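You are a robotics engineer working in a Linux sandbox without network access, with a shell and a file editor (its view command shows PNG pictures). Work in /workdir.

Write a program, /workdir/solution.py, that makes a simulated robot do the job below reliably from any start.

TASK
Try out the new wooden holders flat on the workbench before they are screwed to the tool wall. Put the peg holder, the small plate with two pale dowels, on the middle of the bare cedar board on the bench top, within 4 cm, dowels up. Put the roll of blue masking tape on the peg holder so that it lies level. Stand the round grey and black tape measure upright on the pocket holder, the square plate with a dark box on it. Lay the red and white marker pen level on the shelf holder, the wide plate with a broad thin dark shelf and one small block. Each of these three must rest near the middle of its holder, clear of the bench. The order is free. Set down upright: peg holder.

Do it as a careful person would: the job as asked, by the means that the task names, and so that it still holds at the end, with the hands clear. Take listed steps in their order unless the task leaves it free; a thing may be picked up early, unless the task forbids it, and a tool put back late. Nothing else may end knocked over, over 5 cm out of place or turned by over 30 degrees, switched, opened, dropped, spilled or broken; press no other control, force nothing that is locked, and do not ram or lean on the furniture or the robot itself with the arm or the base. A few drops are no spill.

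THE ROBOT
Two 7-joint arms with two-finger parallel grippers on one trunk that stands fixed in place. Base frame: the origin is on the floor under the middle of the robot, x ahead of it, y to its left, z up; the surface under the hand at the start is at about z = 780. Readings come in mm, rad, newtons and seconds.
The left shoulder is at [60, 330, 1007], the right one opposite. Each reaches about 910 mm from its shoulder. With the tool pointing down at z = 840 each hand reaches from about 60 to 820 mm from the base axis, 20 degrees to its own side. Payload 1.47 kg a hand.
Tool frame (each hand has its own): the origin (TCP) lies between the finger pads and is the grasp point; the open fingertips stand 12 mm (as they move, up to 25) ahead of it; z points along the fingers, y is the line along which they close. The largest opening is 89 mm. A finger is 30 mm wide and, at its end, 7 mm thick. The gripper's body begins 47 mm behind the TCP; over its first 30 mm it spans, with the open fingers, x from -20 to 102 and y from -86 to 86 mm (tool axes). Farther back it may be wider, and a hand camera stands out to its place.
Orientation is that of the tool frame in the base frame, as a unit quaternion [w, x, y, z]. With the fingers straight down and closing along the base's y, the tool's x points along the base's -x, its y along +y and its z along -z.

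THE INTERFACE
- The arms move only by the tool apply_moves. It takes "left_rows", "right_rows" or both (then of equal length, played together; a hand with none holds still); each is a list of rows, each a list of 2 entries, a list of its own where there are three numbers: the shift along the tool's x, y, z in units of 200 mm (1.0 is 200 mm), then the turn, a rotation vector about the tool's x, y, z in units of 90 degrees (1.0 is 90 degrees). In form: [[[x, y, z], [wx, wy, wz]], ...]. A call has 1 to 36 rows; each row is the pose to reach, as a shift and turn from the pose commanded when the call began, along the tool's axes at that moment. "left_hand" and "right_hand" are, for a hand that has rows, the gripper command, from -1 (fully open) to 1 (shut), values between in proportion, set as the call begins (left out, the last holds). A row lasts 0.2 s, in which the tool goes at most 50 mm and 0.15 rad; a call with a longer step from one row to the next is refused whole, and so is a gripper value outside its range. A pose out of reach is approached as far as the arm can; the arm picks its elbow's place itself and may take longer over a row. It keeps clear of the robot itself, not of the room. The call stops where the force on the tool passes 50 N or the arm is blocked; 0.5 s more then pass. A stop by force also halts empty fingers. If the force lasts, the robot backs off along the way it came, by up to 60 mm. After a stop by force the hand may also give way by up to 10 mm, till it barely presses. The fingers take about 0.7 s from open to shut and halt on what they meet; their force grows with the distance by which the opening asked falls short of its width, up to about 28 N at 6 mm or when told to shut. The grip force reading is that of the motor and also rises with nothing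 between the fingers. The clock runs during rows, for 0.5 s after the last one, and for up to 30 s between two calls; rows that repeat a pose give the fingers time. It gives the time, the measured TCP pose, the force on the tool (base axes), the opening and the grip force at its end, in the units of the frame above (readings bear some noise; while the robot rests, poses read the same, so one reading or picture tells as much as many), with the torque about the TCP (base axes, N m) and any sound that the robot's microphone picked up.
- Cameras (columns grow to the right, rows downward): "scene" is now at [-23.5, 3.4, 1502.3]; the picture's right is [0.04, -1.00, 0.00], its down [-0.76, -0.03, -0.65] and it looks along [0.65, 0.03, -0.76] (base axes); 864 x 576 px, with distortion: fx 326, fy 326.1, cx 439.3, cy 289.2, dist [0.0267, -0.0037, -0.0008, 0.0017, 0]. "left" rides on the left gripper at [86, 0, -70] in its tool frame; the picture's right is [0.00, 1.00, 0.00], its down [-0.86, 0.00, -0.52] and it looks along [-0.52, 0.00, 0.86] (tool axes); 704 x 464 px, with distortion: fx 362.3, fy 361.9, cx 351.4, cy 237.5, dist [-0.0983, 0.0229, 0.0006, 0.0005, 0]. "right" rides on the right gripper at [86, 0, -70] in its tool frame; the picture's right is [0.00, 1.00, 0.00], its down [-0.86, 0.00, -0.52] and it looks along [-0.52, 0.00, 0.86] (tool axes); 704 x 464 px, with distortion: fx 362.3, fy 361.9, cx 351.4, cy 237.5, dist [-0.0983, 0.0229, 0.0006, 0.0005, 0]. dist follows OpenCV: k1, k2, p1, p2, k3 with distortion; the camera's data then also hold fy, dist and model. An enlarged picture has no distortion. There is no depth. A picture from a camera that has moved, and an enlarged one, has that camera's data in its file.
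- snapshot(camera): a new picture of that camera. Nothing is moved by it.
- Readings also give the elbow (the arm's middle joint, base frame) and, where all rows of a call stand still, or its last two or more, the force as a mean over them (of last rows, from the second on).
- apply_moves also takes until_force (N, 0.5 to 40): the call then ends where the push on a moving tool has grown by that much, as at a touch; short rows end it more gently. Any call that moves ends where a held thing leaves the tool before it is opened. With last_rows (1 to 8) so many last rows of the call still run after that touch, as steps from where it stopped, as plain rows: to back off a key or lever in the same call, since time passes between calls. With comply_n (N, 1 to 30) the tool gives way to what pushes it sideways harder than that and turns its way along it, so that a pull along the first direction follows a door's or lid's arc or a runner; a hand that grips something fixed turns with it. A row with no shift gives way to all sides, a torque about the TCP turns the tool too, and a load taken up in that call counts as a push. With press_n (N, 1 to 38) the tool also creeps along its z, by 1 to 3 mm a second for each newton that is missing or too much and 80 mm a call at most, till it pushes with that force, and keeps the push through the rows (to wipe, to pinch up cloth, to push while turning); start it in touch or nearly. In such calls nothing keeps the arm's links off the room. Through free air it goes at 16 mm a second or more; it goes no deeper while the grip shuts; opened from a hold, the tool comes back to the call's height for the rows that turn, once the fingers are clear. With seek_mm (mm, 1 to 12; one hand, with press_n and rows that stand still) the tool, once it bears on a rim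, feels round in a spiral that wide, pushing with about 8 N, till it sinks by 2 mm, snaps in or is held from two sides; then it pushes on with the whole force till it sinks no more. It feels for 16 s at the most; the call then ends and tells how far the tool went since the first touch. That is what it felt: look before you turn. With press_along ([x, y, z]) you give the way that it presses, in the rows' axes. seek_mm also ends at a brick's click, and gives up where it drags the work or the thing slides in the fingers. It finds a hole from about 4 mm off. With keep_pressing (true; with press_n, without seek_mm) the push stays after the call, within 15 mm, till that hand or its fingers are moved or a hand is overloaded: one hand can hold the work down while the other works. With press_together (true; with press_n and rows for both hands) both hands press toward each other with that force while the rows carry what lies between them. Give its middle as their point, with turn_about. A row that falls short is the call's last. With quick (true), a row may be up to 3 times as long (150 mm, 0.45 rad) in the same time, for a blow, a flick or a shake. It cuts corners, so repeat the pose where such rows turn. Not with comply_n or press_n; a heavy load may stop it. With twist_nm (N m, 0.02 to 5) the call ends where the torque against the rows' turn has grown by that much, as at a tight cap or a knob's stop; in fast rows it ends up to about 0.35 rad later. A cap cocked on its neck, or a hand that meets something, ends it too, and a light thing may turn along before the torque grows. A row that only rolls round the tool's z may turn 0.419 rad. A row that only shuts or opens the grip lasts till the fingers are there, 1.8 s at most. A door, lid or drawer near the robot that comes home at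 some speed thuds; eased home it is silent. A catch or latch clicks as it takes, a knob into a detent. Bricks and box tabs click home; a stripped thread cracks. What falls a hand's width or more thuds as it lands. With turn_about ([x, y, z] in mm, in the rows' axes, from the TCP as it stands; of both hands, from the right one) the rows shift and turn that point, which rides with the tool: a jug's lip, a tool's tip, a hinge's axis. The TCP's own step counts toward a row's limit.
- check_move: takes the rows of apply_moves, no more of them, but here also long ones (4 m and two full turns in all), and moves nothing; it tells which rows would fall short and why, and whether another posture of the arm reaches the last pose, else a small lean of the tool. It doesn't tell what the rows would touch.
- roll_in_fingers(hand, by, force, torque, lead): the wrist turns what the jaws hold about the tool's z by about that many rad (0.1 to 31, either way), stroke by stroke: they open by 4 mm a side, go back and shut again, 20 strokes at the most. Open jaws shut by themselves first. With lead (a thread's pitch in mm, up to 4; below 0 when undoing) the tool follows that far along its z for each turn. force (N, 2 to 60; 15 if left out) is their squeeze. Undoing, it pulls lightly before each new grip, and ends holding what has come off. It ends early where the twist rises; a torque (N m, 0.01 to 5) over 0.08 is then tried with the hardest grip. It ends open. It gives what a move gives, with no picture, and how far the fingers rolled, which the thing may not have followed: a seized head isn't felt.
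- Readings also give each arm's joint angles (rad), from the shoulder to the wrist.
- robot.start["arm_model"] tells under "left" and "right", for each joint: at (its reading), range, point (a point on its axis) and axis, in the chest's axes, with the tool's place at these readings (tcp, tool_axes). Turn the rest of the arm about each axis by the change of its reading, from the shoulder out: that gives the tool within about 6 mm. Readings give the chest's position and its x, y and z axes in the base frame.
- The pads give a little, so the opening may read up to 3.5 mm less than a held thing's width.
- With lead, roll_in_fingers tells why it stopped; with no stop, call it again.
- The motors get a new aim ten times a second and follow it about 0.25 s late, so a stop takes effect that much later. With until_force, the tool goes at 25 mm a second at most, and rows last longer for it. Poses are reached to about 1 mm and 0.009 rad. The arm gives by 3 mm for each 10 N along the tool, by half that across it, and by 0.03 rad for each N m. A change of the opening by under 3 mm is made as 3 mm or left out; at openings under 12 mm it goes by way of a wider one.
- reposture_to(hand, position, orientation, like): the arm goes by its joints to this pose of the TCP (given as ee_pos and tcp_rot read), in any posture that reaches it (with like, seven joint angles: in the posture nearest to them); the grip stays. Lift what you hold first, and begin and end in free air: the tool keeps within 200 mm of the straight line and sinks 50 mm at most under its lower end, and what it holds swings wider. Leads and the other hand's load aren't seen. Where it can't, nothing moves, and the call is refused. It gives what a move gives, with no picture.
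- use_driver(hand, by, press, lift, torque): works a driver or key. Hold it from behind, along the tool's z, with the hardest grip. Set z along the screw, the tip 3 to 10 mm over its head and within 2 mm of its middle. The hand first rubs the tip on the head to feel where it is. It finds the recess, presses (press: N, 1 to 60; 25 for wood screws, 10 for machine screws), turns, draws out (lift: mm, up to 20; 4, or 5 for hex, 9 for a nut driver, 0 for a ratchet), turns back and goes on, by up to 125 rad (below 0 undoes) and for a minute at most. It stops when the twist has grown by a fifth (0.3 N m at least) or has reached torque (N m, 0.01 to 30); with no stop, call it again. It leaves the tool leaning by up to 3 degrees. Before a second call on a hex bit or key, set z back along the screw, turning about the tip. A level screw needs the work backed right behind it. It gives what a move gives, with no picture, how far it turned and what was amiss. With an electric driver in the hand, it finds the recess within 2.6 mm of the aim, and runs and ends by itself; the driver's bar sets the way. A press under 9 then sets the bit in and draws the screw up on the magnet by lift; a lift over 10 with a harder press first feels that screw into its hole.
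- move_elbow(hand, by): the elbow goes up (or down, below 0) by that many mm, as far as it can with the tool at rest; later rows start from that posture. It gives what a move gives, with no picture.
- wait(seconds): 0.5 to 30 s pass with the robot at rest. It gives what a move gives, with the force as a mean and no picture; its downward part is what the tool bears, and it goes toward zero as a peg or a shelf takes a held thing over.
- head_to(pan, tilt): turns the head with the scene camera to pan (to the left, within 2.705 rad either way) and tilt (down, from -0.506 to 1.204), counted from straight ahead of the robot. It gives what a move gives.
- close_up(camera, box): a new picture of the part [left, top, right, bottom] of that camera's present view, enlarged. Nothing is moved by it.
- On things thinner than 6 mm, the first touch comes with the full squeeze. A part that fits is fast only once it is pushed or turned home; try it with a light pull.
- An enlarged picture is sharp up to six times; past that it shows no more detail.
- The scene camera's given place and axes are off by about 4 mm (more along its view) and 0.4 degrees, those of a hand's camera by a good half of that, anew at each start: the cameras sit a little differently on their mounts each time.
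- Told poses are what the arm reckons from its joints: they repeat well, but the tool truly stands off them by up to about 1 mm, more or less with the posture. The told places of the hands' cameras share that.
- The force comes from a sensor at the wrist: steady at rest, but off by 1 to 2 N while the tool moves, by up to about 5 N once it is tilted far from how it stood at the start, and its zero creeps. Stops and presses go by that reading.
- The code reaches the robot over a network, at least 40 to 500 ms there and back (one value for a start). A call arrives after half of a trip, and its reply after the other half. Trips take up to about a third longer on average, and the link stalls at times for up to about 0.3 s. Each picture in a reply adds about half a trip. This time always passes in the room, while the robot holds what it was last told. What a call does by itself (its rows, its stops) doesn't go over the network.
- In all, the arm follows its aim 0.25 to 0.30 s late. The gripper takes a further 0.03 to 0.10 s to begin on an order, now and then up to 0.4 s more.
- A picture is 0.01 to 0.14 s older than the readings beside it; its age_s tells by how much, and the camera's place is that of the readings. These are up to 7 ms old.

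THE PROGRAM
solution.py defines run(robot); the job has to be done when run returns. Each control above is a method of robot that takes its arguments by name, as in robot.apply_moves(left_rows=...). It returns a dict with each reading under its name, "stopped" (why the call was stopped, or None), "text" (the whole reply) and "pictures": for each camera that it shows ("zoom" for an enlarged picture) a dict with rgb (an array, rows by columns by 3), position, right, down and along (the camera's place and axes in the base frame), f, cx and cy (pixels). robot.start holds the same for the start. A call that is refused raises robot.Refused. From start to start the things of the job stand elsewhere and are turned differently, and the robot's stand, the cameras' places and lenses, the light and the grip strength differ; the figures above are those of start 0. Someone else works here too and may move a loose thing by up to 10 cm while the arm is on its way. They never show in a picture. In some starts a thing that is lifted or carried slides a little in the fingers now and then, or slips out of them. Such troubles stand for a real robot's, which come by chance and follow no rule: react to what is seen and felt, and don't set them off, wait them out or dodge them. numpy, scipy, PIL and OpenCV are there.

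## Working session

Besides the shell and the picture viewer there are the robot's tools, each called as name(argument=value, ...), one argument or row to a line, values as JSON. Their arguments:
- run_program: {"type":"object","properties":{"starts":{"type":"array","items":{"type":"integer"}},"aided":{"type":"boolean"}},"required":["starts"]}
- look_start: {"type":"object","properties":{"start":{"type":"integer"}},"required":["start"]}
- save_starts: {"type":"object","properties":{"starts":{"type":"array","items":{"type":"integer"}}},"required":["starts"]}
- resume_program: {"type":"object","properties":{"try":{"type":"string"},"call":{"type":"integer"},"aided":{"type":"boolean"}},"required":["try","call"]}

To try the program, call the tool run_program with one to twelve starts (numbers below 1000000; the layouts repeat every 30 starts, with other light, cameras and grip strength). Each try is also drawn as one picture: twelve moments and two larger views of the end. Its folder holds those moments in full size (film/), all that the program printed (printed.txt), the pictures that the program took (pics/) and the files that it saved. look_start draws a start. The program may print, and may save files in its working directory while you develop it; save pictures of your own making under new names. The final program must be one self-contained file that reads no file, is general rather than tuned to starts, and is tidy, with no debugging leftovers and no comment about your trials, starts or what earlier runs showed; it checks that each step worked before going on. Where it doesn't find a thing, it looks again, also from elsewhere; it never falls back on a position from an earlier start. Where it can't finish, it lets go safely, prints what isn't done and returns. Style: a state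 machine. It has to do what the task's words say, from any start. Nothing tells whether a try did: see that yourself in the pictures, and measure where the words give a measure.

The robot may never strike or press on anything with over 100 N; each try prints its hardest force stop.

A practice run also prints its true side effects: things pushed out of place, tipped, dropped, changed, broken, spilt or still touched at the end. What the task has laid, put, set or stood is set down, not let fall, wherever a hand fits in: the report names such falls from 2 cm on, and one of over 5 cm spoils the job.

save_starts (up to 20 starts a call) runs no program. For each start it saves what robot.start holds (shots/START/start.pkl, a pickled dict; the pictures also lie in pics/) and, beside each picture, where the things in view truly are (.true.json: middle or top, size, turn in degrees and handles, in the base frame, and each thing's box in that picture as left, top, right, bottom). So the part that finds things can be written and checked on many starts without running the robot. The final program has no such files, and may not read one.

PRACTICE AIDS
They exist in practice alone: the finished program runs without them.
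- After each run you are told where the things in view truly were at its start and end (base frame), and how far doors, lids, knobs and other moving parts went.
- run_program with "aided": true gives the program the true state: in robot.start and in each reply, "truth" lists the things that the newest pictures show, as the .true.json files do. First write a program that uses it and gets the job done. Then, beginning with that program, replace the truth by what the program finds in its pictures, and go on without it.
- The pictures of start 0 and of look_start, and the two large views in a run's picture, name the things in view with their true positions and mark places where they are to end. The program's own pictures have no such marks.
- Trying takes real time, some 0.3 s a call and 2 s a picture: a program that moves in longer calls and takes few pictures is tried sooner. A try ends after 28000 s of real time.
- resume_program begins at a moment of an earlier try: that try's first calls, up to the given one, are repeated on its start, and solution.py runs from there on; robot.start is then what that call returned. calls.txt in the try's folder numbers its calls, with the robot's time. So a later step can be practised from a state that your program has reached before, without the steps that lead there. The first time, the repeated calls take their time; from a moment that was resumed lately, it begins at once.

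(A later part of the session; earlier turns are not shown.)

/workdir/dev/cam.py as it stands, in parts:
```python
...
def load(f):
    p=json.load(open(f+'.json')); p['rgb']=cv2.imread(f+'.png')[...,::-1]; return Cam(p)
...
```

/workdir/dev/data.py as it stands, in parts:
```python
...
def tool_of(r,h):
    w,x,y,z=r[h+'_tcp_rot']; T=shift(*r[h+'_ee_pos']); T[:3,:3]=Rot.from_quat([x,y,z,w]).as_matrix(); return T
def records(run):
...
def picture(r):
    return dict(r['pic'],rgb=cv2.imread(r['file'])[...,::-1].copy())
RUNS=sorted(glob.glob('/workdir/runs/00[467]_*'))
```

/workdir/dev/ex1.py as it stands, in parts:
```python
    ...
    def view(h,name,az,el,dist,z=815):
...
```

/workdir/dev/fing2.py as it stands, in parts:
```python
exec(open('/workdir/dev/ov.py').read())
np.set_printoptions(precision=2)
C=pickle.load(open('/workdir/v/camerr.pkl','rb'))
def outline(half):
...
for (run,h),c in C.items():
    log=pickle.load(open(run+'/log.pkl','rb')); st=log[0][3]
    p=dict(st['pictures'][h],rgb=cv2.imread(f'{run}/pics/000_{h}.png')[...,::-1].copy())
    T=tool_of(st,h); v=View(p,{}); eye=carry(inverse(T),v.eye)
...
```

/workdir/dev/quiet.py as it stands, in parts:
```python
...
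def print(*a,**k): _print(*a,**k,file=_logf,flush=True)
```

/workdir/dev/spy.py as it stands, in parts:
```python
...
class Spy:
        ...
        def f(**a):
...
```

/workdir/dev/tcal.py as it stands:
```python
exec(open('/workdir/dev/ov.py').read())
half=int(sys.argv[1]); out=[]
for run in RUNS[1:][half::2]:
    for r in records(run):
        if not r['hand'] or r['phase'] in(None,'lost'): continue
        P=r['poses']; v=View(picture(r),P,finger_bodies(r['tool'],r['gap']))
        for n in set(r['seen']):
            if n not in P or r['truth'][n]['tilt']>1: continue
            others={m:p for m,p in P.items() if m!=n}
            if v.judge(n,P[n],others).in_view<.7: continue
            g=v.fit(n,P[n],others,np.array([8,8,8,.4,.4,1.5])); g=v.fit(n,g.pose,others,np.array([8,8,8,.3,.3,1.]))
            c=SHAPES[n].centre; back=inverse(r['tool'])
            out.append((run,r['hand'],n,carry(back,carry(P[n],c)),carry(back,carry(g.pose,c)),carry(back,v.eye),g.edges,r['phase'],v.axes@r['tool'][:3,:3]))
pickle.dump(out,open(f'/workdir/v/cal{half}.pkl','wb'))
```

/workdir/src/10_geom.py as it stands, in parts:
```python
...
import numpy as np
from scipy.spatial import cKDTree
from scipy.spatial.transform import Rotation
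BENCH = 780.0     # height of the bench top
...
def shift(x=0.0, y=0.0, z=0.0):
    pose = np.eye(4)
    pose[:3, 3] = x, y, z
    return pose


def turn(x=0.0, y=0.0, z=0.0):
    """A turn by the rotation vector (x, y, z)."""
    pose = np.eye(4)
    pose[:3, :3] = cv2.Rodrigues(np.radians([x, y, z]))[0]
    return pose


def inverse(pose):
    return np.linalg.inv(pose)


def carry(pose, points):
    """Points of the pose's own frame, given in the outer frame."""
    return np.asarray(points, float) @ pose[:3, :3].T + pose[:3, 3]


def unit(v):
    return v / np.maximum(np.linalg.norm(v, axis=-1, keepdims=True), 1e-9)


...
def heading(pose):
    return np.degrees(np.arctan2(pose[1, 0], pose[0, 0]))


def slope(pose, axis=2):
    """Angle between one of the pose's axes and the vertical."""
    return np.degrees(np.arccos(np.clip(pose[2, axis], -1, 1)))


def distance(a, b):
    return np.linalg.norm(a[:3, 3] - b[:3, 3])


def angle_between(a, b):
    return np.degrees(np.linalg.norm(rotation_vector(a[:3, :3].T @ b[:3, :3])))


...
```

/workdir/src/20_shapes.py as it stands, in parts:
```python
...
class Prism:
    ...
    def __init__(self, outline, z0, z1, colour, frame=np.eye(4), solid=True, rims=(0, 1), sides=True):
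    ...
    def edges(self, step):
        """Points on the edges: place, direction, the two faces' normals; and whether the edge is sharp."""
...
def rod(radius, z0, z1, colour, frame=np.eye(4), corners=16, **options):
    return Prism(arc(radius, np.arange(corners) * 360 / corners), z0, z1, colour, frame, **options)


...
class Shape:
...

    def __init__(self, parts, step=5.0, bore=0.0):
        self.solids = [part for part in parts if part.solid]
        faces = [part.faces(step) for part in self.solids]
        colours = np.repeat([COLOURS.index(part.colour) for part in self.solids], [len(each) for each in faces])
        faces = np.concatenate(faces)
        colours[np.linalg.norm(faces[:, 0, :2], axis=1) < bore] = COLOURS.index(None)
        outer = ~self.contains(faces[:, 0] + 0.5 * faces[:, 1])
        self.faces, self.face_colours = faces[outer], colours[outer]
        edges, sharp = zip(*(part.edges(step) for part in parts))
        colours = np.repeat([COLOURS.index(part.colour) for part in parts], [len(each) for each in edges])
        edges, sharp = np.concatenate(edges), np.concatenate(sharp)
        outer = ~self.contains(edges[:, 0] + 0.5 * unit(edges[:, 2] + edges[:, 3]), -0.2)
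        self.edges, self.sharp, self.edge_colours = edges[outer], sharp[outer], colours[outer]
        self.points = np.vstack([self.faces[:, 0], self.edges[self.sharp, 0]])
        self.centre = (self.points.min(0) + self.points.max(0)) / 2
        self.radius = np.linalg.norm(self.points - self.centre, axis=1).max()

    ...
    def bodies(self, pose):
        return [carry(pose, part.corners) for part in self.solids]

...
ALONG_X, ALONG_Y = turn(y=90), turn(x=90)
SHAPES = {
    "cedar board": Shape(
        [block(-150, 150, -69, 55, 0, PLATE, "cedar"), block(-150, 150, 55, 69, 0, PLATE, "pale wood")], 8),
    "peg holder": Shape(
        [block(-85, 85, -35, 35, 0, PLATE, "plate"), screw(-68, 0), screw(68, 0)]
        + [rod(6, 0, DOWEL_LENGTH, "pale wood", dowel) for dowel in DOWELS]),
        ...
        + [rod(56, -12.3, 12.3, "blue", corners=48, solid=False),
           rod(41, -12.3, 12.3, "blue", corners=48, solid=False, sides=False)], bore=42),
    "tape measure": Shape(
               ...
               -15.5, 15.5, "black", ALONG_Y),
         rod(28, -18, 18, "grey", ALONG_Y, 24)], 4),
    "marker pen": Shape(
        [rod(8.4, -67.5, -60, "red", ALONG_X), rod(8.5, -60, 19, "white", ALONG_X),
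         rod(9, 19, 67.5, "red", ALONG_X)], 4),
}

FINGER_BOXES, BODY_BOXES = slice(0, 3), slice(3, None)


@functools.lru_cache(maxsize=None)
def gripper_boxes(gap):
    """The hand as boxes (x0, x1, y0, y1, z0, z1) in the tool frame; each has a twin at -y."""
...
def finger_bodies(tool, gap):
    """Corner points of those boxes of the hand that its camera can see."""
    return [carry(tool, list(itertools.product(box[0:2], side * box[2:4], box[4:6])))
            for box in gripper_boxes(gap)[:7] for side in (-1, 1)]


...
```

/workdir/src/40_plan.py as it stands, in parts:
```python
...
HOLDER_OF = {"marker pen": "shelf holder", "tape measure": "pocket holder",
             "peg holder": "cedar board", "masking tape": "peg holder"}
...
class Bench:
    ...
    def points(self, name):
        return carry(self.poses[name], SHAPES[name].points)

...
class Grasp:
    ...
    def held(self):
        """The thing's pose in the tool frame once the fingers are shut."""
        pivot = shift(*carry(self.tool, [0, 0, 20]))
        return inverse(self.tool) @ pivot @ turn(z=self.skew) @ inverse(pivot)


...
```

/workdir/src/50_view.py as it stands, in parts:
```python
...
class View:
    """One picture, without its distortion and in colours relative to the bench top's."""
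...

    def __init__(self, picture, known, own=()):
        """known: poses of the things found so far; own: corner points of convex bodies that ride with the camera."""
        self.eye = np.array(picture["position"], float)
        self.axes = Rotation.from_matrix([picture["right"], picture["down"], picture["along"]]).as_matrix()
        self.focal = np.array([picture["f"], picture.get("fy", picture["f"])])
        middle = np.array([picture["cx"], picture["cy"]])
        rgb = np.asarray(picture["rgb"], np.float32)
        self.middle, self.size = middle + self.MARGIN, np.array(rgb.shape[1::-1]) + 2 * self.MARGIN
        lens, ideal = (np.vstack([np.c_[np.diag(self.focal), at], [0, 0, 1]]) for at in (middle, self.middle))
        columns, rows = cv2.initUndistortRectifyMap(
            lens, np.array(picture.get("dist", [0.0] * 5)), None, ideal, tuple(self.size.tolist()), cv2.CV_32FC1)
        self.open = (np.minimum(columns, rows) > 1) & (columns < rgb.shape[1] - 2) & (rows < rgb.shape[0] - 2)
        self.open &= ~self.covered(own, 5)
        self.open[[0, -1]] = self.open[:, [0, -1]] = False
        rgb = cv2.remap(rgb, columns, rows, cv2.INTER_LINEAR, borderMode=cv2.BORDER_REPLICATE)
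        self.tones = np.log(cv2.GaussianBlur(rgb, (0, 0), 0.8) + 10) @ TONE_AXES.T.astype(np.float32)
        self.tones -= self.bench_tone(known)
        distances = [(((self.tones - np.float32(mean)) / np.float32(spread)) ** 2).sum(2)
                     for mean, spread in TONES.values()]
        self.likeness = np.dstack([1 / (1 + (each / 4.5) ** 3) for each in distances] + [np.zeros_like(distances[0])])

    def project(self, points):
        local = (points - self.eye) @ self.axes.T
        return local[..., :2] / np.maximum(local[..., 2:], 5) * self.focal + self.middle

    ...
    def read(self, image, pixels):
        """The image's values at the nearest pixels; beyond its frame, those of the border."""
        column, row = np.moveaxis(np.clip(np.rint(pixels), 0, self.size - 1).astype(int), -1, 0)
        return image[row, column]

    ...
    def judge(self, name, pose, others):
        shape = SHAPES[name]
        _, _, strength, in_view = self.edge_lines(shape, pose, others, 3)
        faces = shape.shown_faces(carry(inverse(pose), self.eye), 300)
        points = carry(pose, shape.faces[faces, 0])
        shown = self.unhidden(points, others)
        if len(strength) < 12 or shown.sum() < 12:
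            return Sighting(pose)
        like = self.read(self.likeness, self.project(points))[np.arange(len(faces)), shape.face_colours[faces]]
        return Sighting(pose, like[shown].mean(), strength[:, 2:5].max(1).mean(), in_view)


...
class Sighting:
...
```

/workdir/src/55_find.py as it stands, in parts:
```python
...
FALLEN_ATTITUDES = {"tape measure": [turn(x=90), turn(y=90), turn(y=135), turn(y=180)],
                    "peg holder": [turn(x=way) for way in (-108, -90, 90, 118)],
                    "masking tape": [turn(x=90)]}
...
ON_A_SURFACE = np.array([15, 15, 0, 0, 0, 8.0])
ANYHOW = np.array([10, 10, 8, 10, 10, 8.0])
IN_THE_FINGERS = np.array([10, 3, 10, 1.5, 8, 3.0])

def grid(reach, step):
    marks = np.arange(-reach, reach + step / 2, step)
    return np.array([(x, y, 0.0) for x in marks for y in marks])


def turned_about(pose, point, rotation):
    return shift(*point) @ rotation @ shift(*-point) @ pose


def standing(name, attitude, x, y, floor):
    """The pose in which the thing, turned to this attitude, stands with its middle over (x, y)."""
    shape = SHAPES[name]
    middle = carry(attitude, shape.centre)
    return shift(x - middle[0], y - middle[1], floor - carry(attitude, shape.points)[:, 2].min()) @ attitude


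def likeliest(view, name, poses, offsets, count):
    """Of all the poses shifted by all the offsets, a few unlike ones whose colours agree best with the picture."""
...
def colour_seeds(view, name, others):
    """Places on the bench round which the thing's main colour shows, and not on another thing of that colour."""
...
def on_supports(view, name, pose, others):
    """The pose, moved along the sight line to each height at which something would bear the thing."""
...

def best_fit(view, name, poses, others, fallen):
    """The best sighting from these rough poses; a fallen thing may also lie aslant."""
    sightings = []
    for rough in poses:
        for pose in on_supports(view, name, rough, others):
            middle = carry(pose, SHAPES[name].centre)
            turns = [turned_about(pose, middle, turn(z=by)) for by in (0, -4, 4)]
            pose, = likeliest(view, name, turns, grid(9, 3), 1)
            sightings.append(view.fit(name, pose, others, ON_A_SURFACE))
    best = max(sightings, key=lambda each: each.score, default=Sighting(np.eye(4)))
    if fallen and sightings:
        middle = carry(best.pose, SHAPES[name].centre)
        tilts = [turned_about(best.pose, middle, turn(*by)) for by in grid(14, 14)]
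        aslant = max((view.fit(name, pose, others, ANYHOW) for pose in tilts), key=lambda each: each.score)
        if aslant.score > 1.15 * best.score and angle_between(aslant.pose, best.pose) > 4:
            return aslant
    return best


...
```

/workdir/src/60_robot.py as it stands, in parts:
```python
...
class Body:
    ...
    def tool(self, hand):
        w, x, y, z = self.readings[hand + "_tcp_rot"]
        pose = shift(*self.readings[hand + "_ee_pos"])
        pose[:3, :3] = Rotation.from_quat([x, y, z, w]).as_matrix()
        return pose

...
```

View /workdir/v/a.png

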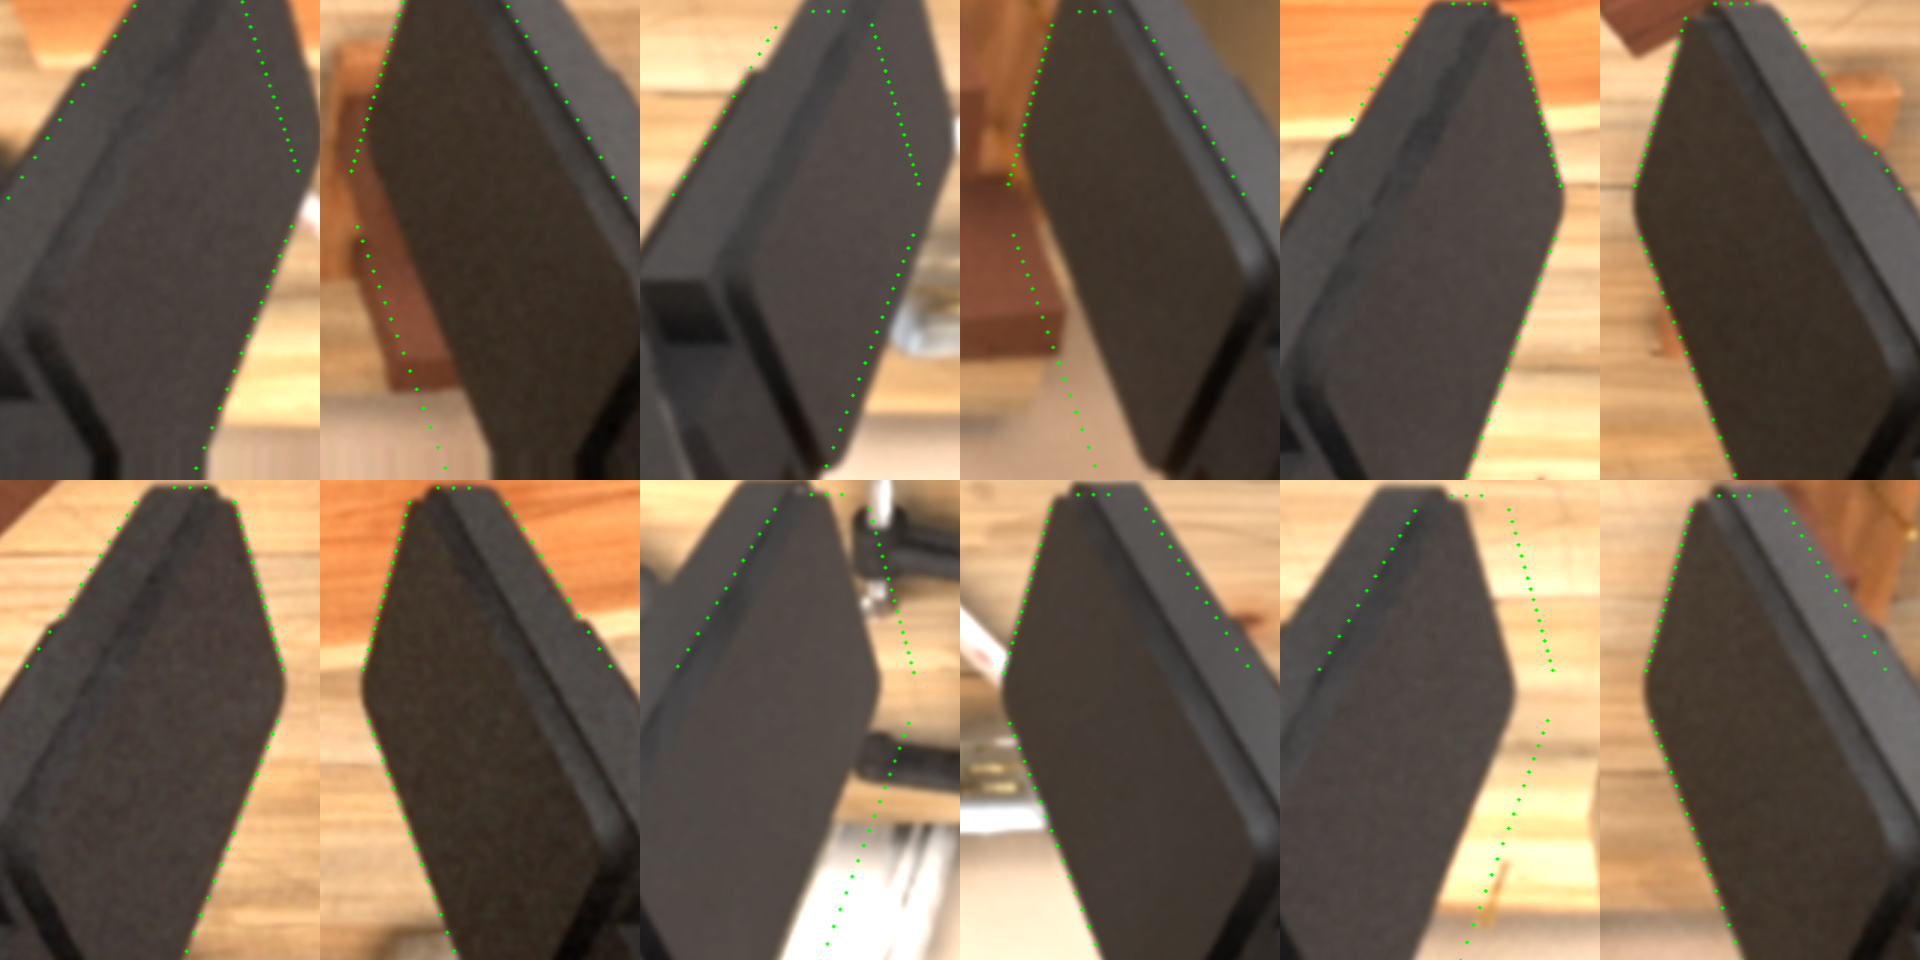

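```bash
cd /workdir; cat > dev/fing3.py <<'E'
exec(open('/workdir/dev/ov.py').read())
np.set_printoptions(precision=2)
C=pickle.load(open('/workdir/v/camerr.pkl','rb'))
def pad_outline(a=15.5,t=11,w=7,b=15.5):
    lines=[((-a,44.5,-22),(-a,44.5,t-4)),((-12,44.5,t),(12,44.5,t)),((b-1,46.5,t-.7),(b-1,49.5,t-.7)),((b,44.5+w,t-4),(b,44.5+w,-8))]
    one=[np.linspace(a,b,14) for a,b in lines]
    return np.array(one+[l[::-1]*[1,-1,1] for l in one])
def calib(v,T,L):
    px=v.project(carry(T,L)); ac=np.repeat(unit(px[:,-1]-px[:,0])[:,None,::-1]*[1,-1],14,1).reshape(-1,2); P=carry(T,L.reshape(-1,3))
    off=np.zeros(3); img=np.ascontiguousarray(v.tones[...,0])
    for step,n,w in((1,8,2.5),(.25,5,1.5)):
        offs=off+step*np.array(list(itertools.product(range(-n,n+1),repeat=3)))
        px=v.project(P+(offs@T[:3,:3].T)[:,None])
        i,o=(cv2.remap(img,np.float32(px+s*w*ac),None,cv2.INTER_LINEAR) for s in(-1,1))
        sc=(np.clip(np.exp(o)-np.exp(i),0,1)/(np.exp(o)+.2)).mean(1)
        off=offs[sc.argmax()]
    return off,sc.max()
V=[]
for (run,h),c in C.items():
    log=pickle.load(open(run+'/log.pkl','rb')); st=log[0][3]
    p=dict(st['pictures'][h],rgb=cv2.imread(f'{run}/pics/000_{h}.png')[...,::-1].copy())
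    T=tool_of(st,h); v=View(p,{}); eye=carry(inverse(T),v.eye)
    V.append((run,h,v,T,c[:3]+np.cross(np.radians(c[3:]),[0,0,0]-eye)))
for par in [(15.5,11,7,15.5),(15,11,7,15),(15,11,7.5,15),(15.5,11,7.5,15.5),(15,11.5,7,15),(15.5,11,6.5,15.5),(16,11,7,16)]:
    out=[]
    for run,h,v,T,want in V:
        off,q=calib(v,T,pad_outline(*par)); out.append(np.r_[off,want,q])
    o=np.array(out); d=o[:,:3]-o[:,3:6]; print(par,np.median(d,0),d.std(0),o[:,3:6].std(0),o[:,6].mean().round(4),o[:,6].min().round(2))
    if par==(15.5,11,7,15.5): print(np.c_[o[:,:3],d,o[:,6]])
E
time python3 dev/fing3.py
```

```text
(15.5, 11, 7, 15.5) [ 0.16  0.23 -0.03] [1.17 1.27 1.19] [2.61 2.06 3.06] 0.3385 0.26
[[ 2.   -0.5  -0.25  2.26 -0.88 -0.64  0.28]
 [ 2.    1.    1.25 -1.32 -1.21  0.39  0.41]
 [-3.75 -2.5   2.5   0.3   0.28 -0.47  0.28]
 [ 0.5   2.25 -5.75 -0.72  1.91  0.41  0.38]
 [ 0.    0.5   4.    0.23 -1.31 -0.44  0.3 ]
 [ 0.75 -2.75 -3.75 -2.05  1.61  0.31  0.41]
 [-4.25 -0.25  5.    0.38 -0.83 -0.21  0.34]
 [-2.75  1.75  1.   -0.76 -0.43  0.09  0.38]
 [ 1.5  -1.75  4.5   1.07  1.44  0.41  0.34]
 [ 3.5  -0.75  0.    3.03  1.26 -0.34  0.39]
 [-2.75  0.    2.25 -0.05 -1.64 -0.05  0.33]
 [ 3.25  0.25  0.   -1.01 -1.71  0.85  0.3 ]
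 [-0.75 -1.25  3.    0.82  1.04  0.36  0.3 ]
 [ 2.75  2.5  -0.75  2.44  1.28 -0.35  0.35]
 [ 0.    3.25 -3.   -0.51 -0.77  0.67  0.36]
 [-0.5   1.75  2.75 -0.47  1.97  0.19  0.37]
 [-0.75 -1.5   2.75  0.24  0.43 -0.58  0.32]
 [ 2.25 -1.    1.    1.31  0.3   0.02  0.39]
 [ 4.    1.   -4.   -0.35  0.29 -0.38  0.28]
 [-2.    1.75  1.5   2.07  0.85  1.03  0.38]
 [ 4.   -0.5   1.25  1.22  0.14 -1.76  0.3 ]
 [ 5.   -2.25  0.    1.13 -0.03  0.11  0.35]
 [-4.    0.75  2.25 -1.02 -0.22  0.86  0.32]
 [ 2.75  1.25  4.5  -0.49  0.69  0.96  0.35]
 [-1.25  1.25  6.5   0.08 -0.7  -0.23  0.26]
 [ 0.    0.    3.25 -0.01  2.62 -0.    0.33]
 [ 3.5  -0.5  -1.25  1.39  0.17 -0.68  0.31]
 [-0.5  -1.    3.25  1.9   0.51 -0.82  0.36]
 [-4.25 -0.25  5.    0.35 -0.9  -0.25  0.34]
 [-2.75  1.75  1.   -0.23 -0.13 -1.72  0.38]
 [-4.25 -1.75  3.   -1.26  0.19  1.04  0.29]
 [ 4.5   2.5  -5.25  0.74  1.67 -0.23  0.34]
 [ 1.25  1.5  -1.    0.77 -3.84 -6.1   0.31]
 [-4.5  -1.    2.75 -1.11  1.23  0.27  0.37]
 [ 0.5  -0.25  3.75 -0.17  0.19 -0.14  0.32]
 [-1.25  2.   -2.25 -0.76  1.74  0.32  0.36]]
(15, 11, 7, 15) [0.36 0.22 0.11] [1.14 1.27 1.19] [2.61 2.06 3.06] 0.3363 0.26
(15, 11, 7.5, 15) [0.04 0.29 0.44] [1.15 1.28 1.2 ] [2.61 2.06 3.06] 0.3157 0.24
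(15.5, 11, 7.5, 15.5) [-0.01  0.23  0.03] [1.16 1.27 1.19] [2.61 2.06 3.06] 0.3029 0.24
(15, 11.5, 7, 15) [ 0.36  0.22 -0.39] [1.14 1.27 1.2 ] [2.61 2.06 3.06] 0.3338 0.26
(15.5, 11, 6.5, 15.5) [ 0.41  0.22 -0.24] [1.17 1.27 1.17] [2.61 2.06 3.06] 0.3531 0.27
(16, 11, 7, 16) [-0.03  0.23 -0.22] [1.2  1.26 1.2 ] [2.61 2.06 3.06] 0.301 0.23
real	0m24.844s
user	0m22.451s
sys	0m2.632s
```

```bash
cd /workdir; cp -r src v/src_ctx2; python3 - <<'E'
import re
p='src/50_view.py'; s=open(p).read()
s=s.replace('''    def __init__(self, picture, known, own=()):
        """known: poses of the things found so far; own: corner points of convex bodies that ride with the camera."""
        self.eye = np.array(picture["position"], float)
        self.axes = Rotation.from_matrix([picture["right"], picture["down"], picture["along"]]).as_matrix()
''','''    def __init__(self, picture, known, own=(), mount=np.eye(4)):
        """known: poses of the things found so far; own: corner points of convex bodies that ride with the camera;
        mount: the camera's true pose in the frame of its told one."""
        told = shift(*picture["position"])
        told[:3, :3] = Rotation.from_matrix([picture["right"], picture["down"], picture["along"]]).as_matrix().T
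        self.camera = told @ mount
        self.eye, self.axes = self.camera[:3, 3], self.camera[:3, :3].T
''')
s=s.replace('''        like = self.read(self.likeness, self.project(points))[np.arange(len(faces)), shape.face_colours[faces]]
        return Sighting(pose, like[shown].mean(), strength[:, 2:5].max(1).mean(), in_view)
''','''        colours = shape.face_colours[faces][shown]
        like = self.read(self.likeness, self.project(points[shown]))[np.arange(len(colours)), colours]
        shares = np.bincount(colours, like)[colours] / np.bincount(colours)[colours]
        return Sighting(pose, np.exp(np.log(shares + 0.02).mean()), strength[:, 2:5].max(1).mean(), in_view)
''')
s+='''

def hand_camera_mount(view, tool):
    """How a hand's camera sits on its mount, from where the pads of the wide open fingers show in its picture."""
    one = [np.linspace(*ends, 14) for ends in PAD_OUTLINE]
    lines = carry(tool, one + [each[::-1] * [1, -1, 1] for each in one])
    ends = view.project(lines[:, [0, -1]])
    outward = np.repeat(unit(ends[:, 1] - ends[:, 0])[:, ::-1] * [1, -1], 14, 0)
    brightness, offset = np.exp(view.tones[..., 0]), np.zeros(3)
    for step, count, width in ((1.0, 8, 2.5), (0.25, 5, 1.5)):
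        offsets = offset + step * np.array(list(itertools.product(range(-count, count + 1), repeat=3)))
        pixels = view.project(lines.reshape(-1, 3) + offsets[:, None])
        inner, outer = (cv2.remap(brightness, np.float32(pixels + side * width * outward), None, cv2.INTER_LINEAR)
                        for side in (-1, 1))
        contrast = (np.clip(outer - inner, 0, 1) / (outer + 0.2)).mean(1)
        offset = offsets[contrast.argmax()]
    return shift(*(view.axes @ -offset)) if contrast.max() > 0.15 else np.eye(4)


def scene_camera_mount(view, seen, true):
    """How the scene camera sits on its mount, from points as it placed them and as the hands' cameras did."""
    def mount(change):
        return shift(*(5 * change[:3])) @ turn(*(0.4 * change[3:]))

    def misfit(change):
        moved = carry(view.camera @ inverse(view.camera @ mount(change)), true)
        return np.r_[(view.project(moved) - view.project(seen)).ravel(), change]

    return mount(least_squares(misfit, np.zeros(6), loss="soft_l1").x)
'''
open(p,'w').write(s)
p='src/10_geom.py'; s=open(p).read()
s=s.replace("from scipy.spatial import cKDTree","from scipy.optimize import least_squares\nfrom scipy.spatial import cKDTree")
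open(p,'w').write(s)
p='src/20_shapes.py'; s=open(p).read()
s=s.replace('''FINGER_BOXES, BODY_BOXES = slice(0, 3), slice(3, None)
''','''FINGER_BOXES, BODY_BOXES = slice(0, 3), slice(3, None)
# Straight pieces of a wide open finger's outline as the hand's camera sees it, in the tool frame.
PAD_OUTLINE = [((-15.5, 44.5, -22), (-15.5, 44.5, 7)), ((-12, 44.5, 11), (12, 44.5, 11)),
               ((14.5, 46.5, 10.3), (14.5, 49.5, 10.3)), ((15.5, 51, 7), (15.5, 51, -8))]
''')
s=s.replace("def __init__(self, parts, step=5.0, bore=0.0):","def __init__(self, parts, step=5.0, bore=0.0, rounding=0.7):")
s=s.replace('''        self.centre = (self.points.min(0) + self.points.max(0)) / 2
''','''        self.edges[self.sharp, 0] -= rounding * unit(self.edges[self.sharp, 2] + self.edges[self.sharp, 3])
        self.centre = (self.points.min(0) + self.points.max(0)) / 2
''')
s=s.replace("bore=42)","bore=42, rounding=0)").replace('''rod(9, 19, 67.5, "red", ALONG_X)], 4)''','''rod(9, 19, 67.5, "red", ALONG_X)], 4, rounding=0)''')
open(p,'w').write(s)
E
cat >> dev/data.py <<'E'
_M={}
def start_view(run,h,mount=np.eye(4),own=False):
    st=pickle.load(open(run+'/log.pkl','rb'))[0][3]
    p=dict(st['pictures'][h],rgb=cv2.imread(f'{run}/pics/000_{h}.png')[...,::-1].copy()); T=tool_of(st,h)
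    return View(p,{},finger_bodies(T,89) if own else (),mount),T
def mount_of(run,h):
    if (run,h) not in _M: _M[run,h]=hand_camera_mount(*start_view(run,h))
    return _M[run,h]
def view_of(run,r,P,extra=[]):
    return View(picture(r),P,finger_bodies(r['tool'],r['gap'])+extra,mount_of(run,r['hand']))
E
sed -i "s/v=View(picture(r),P,finger_bodies(r\['tool'\],r\['gap'\]))/v=view_of(run,r,P)/" dev/tcal.py
export OMP_NUM_THREADS=1; time (python3 dev/tcal.py 0 & python3 dev/tcal.py 1; wait); cp v/camerr.pkl v/camerr0.pkl; python3 dev/tcal2.py | (head -2; tail -1); cp v/camerr0.pkl v/camerr.pkl
```

```text
res [0.3 1.1] 854
{'cedar board': -0.3, 'marker pen': 0.23, 'masking tape': 0.06, 'peg holder': 0.03, 'pocket holder': -0.27, 'shelf holder': 0.25, 'tape measure': -0.83}
real	1m26.646s
user	2m44.166s
sys	0m1.304s
```

```bash
cd /workdir; python3 - <<'E'
p='src/20_shapes.py'; s=open(p).read()
s=s.replace('''rod(28, -18, 18, "grey", ALONG_Y, 24)], 4)''','''rod(28, -18, 18, "grey", ALONG_Y, 24)], 4, rounding=0.35)''')
open(p,'w').write(s)
p='src/55_find.py'; s=open(p).read()
i=s.index('def best_fit')
s=s[:i]+'''def fit_resting(view, name, pose, others, reach=9):
    """The best fit within reach of the pose, with the thing staying at its height and slope."""
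    middle = carry(pose, SHAPES[name].centre)
    turns = [turned_about(pose, middle, turn(z=by)) for by in ((0,) if name == "masking tape" else (0, -4, 4))]
    pose, = likeliest(view, name, turns, grid(reach, 3), 1)
    return view.fit(name, pose, others, ON_A_SURFACE)


def best_of(sightings):
    return max(sightings, key=lambda each: each.score, default=Sighting(np.eye(4)))


def rather(usual, other):
    """The usual sighting, unless the other is clearly the better."""
    return other if other.score > 1.15 * usual.score + 0.02 else usual


def find_near(view, name, pose, others, fallen=False):
    """Looks for the thing about where it is thought to be; a fallen thing may also lie aslant."""
    best = rather(view.fit(name, pose, others, ON_A_SURFACE), fit_resting(view, name, pose, others, 21))
    if fallen:
        middle = carry(best.pose, SHAPES[name].centre)
        tilts = [turned_about(best.pose, middle, turn(*by)) for by in grid(14, 14)]
        aslant = best_of(view.fit(name, pose, others, ANYHOW) for pose in tilts)
        if angle_between(aslant.pose, best.pose) > 4:
            return rather(best, aslant)
    return best


def find_anywhere(view, name, others, fallen=False):
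    attitudes = [np.eye(4)] + (FALLEN_ATTITUDES.get(name, []) if fallen else [])
    rough = []
    for (x, y), attitude in itertools.product(colour_seeds(view, name, others), attitudes):
        poses = [standing(name, turn(z=way) @ attitude, x, y, BENCH) for way in range(0, 360, 15)]
        rough += likeliest(view, name, poses, grid(64, 8), 2)
    best = best_of(fit_resting(view, name, pose, others)
                   for each in rough for pose in on_supports(view, name, each, others))
    if not best.score:
        return best
    poses = [best.pose, best.pose @ turn(z=180)] if name == "peg holder" else [best.pose]
    return best_of(find_near(view, name, pose, others, fallen) for pose in poses)


def find_in_hand(view, name, tool, held):
    """Looks for the thing that the fingers hold: it may have slid down and swung between the pads."""
    pads, across = carry(tool, [0, 0, 15]), tool[:3, 1]
    down = unit(np.cross(across, np.cross(across, [0, 0, 1])))
    swings = [turned_about(tool @ held, pads, turn(*(across * by))) for by in range(-24, 25, 3)]
    slides = np.array([by * down + aside * np.cross(across, down) for by in range(0, 37, 2) for aside in (-3, 0, 3)])
    slid = [view.fit(name, pose, {}, IN_THE_FINGERS[name], tool[:3, :3])
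            for pose in likeliest(view, name, swings, slides, 2)]
    return rather(view.fit(name, tool @ held, {}, IN_THE_FINGERS[name], tool[:3, :3]), best_of(slid))
'''
s=s.replace("IN_THE_FINGERS = np.array([10, 3, 10, 1.5, 8, 3.0])",'''IN_THE_FINGERS = {"marker pen": np.array([2, 1, 2, 0.5, 3, 1.5]), "tape measure": np.array([2, 1, 3, 0.5, 2, 1.0]),
                  "peg holder": np.array([3, 1, 4, 1.5, 3, 3.0]), "masking tape": np.array([4, 3, 5, 4, 5, 4.0])}''')
open(p,'w').write(s)
E
cat > dev/tnear.py <<'E'
exec(open('/workdir/dev/ov.py').read())
from collections import defaultdict
np.set_printoptions(precision=2); rng=np.random.default_rng(0)
S=defaultdict(list); bad=[]; half=int(sys.argv[1])
SYM={'cedar board':180,'tape measure':180,'masking tape':1}
for run in RUNS[1:][half::2]:
    for r in records(run):
        if not r['hand'] or r['phase'] in(None,'lost'): continue
        n=r['target']; P=dict(r['poses']); ph=r['phase']
        hold=ph in('lifted','over','low')
        if hold and r['gap']<5: continue
        v=view_of(run,r,P); jobs=[]
        if ph=='pick': held=inverse(r['tool'])@P[n]
        if hold:
            if n=='marker pen' and abs(held[1,0])>.1: continue
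            g=find_in_hand(v,n,r['tool'],held); held=inverse(r['tool'])@g.pose
            d=r['tool'][:3,:3].T@(carry(g.pose,SHAPES[n].centre)-r['truth'][n]['centre'])
            tl=slope(g.pose) if n!='marker pen' else abs(90-slope(g.pose,0))
            et=tl-r['truth'][n]['tilt'] if (n!='marker pen' or r['truth'][n]['tilt']<8) else tl
            S['held',n].append((*d,et,g.score,g.in_view,0))
            if np.linalg.norm(d)>5 or abs(et)>4 or g.score<.15: bad.append((r['file'][14:],'held '+ph,n,d,round(et),round(g.score,2)))
            if ph!='lifted' and np.linalg.norm(P[n][:2,3]-P[HOLDER_OF[n]][:2,3])<70:
                v=view_of(run,r,P,SHAPES[n].bodies(g.pose)); jobs=[HOLDER_OF[n]]; del P[n]
        else: jobs=[n]
        for m in jobs:
            others={k:p for k,p in P.items() if k!=m}; T=P[m]
            prior=shift(*rng.uniform(-4,4,2))@T@turn(z=rng.uniform(-2,2))
            g=find_near(v,m,prior,others)
            d=r['tool'][:3,:3].T@(g.pose[:3,3]-T[:3,3]); y=heading(inverse(T)@g.pose); s=SYM.get(m,360); y=(y+s/2)%s-s/2
            a=rng.uniform(0,6.28); f=find_near(v,m,shift(*rng.uniform(40,100)*np.array([np.cos(a),np.sin(a)]))@T,others)
            fs=f.score if distance(f.pose,T)>15 else 0
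            S[ph,m].append((*d,y,g.score,g.in_view,fs))
            if np.linalg.norm(d)>5 or abs(y)>4 or g.score<.2 or fs>.22: bad.append((r['file'][14:],ph,m,d,round(y),round(g.score,2),round(fs,2)))
pickle.dump((dict(S),bad),open(f'/workdir/v/near{half}.pkl','wb'))
E
cat dev/tnear_show.py; export OMP_NUM_THREADS=1; time (python3 dev/tnear.py 0 & python3 dev/tnear.py 1; wait); python3 dev/tnear_show.py
```

```text
import pickle,numpy as np
np.set_printoptions(precision=2,suppress=True,linewidth=200)
(S,b),(S2,b2)=[pickle.load(open(f'/workdir/v/near{h}.pkl','rb')) for h in(0,1)]
for k in sorted(set(S)|set(S2),key=lambda k:k[::-1]):
    A=np.array(S.get(k,[])+S2.get(k,[])); print('%-6s %-14s'%k,len(A),'med',np.median(A[:,:4],0).round(1),'p90',np.percentile(np.abs(A[:,:4]),90,axis=0).round(1),'score',np.percentile(A[:,4],[0,10,50]),'view %.2f'%np.median(A[:,5]),'false',np.percentile(A[:,6],[50,100]))
print(len(b+b2)); 
import sys
for x in (b+b2)[:int(sys.argv[1])]: print(*x)
low    cedar board    18 med [ 0.9 -2.7 -0.   0.7] p90 [10.7  6.5  0.   2.3] score [0.19 0.27 0.38] view 0.77 false [0.11 0.36]
over   cedar board    18 med [ 0.9 -2.   0.   0.2] p90 [14.1  5.4  0.   1.5] score [0.18 0.29 0.38] view 0.73 false [0.11 0.32]
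back   marker pen     24 med [-1.9  0.3  0.6 -0.1] p90 [ 5.3  4.3 15.9  1. ] score [0.25 0.35 0.49] view 1.00 false [0.   0.19]
entry  marker pen     30 med [ 0.1  0.3  0.3 -0.4] p90 [4.1 5.  1.2 0.9] score [0.53 0.59 0.66] view 1.00 false [0.   0.24]
held   marker pen     73 med [-1.   0.2  4.   2.6] p90 [14.6  3.9 33.3 18.1] score [0.12 0.21 0.41] view 0.65 false [0. 0.]
hover  marker pen     30 med [ 0.3  0.4  0.3 -0.5] p90 [4.5 5.  1.4 1.1] score [0.47 0.52 0.58] view 1.00 false [0.   0.23]
near   marker pen     30 med [ 0.8  0.7  0.3 -0.2] p90 [3.9 4.8 1.1 1. ] score [0.37 0.45 0.51] view 1.00 false [0.   0.12]
pick   marker pen     21 med [ 2.1  0.3  0.3 -0.2] p90 [5.1 5.  1.3 0.9] score [0.27 0.29 0.39] view 0.94 false [0.   0.16]
back   masking tape   18 med [-0.6 -1.   0.2 -0.1] p90 [4.4 3.9 1.6 0.4] score [0.45 0.58 0.7 ] view 0.95 false [0.03 0.14]
entry  masking tape   21 med [-0.9 -0.5  0.5 -0.1] p90 [3.7 3.3 1.4 0.4] score [0.55 0.71 0.84] view 1.00 false [0.03 0.11]
held   masking tape   55 med [-1.4 -0.4  3.3  0.2] p90 [4.1 3.2 5.  0.9] score [0.2  0.69 0.78] view 0.76 false [0. 0.]
hover  masking tape   21 med [-0.5 -0.9  0.4 -0. ] p90 [3.9 3.3 1.3 0.4] score [0.38 0.55 0.65] view 1.00 false [0.02 0.12]
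near   masking tape   21 med [-0.5 -1.3  0.5 -0. ] p90 [3.6 3.6 1.2 0.5] score [0.23 0.36 0.46] view 0.90 false [0.04 0.13]
pick   masking tape   13 med [-0.3 -2.1  0.1 -0. ] p90 [3.7 3.6 1.2 0.4] score [0.17 0.22 0.35] view 0.85 false [0.05 0.12]
back   peg holder     18 med [-0.8 -0.4  0.   0.1] p90 [17.1  6.6  4.8 55.7] score [0.19 0.26 0.45] view 1.00 false [0.21 0.27]
entry  peg holder     18 med [-0.4  0.6  0.   0.2] p90 [4.5 3.  0.  0.7] score [0.27 0.3  0.44] view 1.00 false [0.14 0.28]
held   peg holder     54 med [-2.1 -0.8  3.8  1.4] p90 [ 6.1  3.9 11.8 12.7] score [0.21 0.27 0.41] view 0.85 false [0. 0.]
hover  peg holder     18 med [-0.5  0.5  0.   0.2] p90 [4.3 3.  0.  0.7] score [0.25 0.29 0.42] view 1.00 false [0.14 0.24]
low    peg holder     18 med [  5.7 -13.8  11.8   0.4] p90 [ 49.6  36.6  33.9 179.1] score [0.07 0.12 0.18] view 0.51 false [0.08 0.24]
near   peg holder     18 med [-0.5  0.4 -0.   0.2] p90 [3.8 2.7 0.  1.3] score [0.19 0.19 0.33] view 1.00 false [0.1  0.24]
over   peg holder     18 med [ 3.9 -2.   0.4 -0. ] p90 [ 18.5  22.9  14.5 179.2] score [0.18 0.2  0.31] view 0.62 false [0.16 0.25]
pick   peg holder     12 med [-0.1  0.5 -0.  -0.1] p90 [3.6 4.  0.  0.7] score [0.12 0.18 0.28] view 0.94 false [0.11 0.29]
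low    pocket holder  18 med [ 0.6  0.4 -0.   0.1] p90 [4.6 2.2 0.  0.8] score [0.25 0.35 0.47] view 0.82 false [0.07 0.25]
over   pocket holder  18 med [0.6 0.6 0.  0.1] p90 [4.4 2.4 0.  0.8] score [0.34 0.37 0.53] view 0.83 false [0.05 0.2 ]
low    shelf holder   17 med [ 0.7 -3.   0.3  0.1] p90 [4.6 9.6 0.7 1.9] score [0.04 0.12 0.22] view 0.48 false [0.03 0.2 ]
over   shelf holder   17 med [ 0.3 -1.5  0.3  0.1] p90 [4.7 5.9 0.8 0.7] score [0.09 0.26 0.43] view 0.60 false [0.05 0.24]
back   tape measure   18 med [ 1.1  0.1 -0.   0.6] p90 [16.2 11.4 35.   2.4] score [0.22 0.48 0.6 ] view 1.00 false [0.02 0.26]
entry  tape measure   20 med [-0.4 -0.1 -0.   0.2] p90 [4.9 3.4 0.  1.1] score [0.38 0.42 0.51] view 1.00 false [0.05 0.25]
held   tape measure   54 med [-1.2 -0.5  3.3  1.6] p90 [10.2  2.6 19.2 22.7] score [0.03 0.29 0.51] view 0.37 false [0. 0.]
hover  tape measure   20 med [-0.4  0.3  0.   0.2] p90 [4.3 3.4 0.  1.1] score [0.38 0.43 0.5 ] view 1.00 false [0.02 0.23]
near   tape measure   20 med [-1.3  0.6  0.   0.3] p90 [4.8 2.8 0.  2.8] score [0.22 0.3  0.42] view 1.00 false [0.01 0.22]
pick   tape measure   14 med [-2.1 -0.2 -0.   0.3] p90 [6.5 4.  0.  4.1] score [0.2  0.31 0.41] view 0.76 false [0.03 0.25]
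179Traceback (most recent call last):
  File "/workdir/dev/tnear.py", line 15, in <module>
    if n=='marker pen' and abs(held[1,0])>.1: continue
                               ^^^^
NameError: name 'held' is not defined. Did you mean: 'hold'?
Traceback (most recent call last):
  File "/workdir/dev/tnear.py", line 15, in <module>
    if n=='marker pen' and abs(held[1,0])>.1: continue
                               ^^^^
NameError: name 'held' is not defined. Did you mean: 'hold'?

real	0m1.964s
user	0m3.409s
sys	0m0.335s
Traceback (most recent call last):
  File "/workdir/dev/tnear_show.py", line 8, in <module>
    for x in (b+b2)[:int(sys.argv[1])]: print(*x)
                         ~~~~~~~~^^^
IndexError: list index out of range
```

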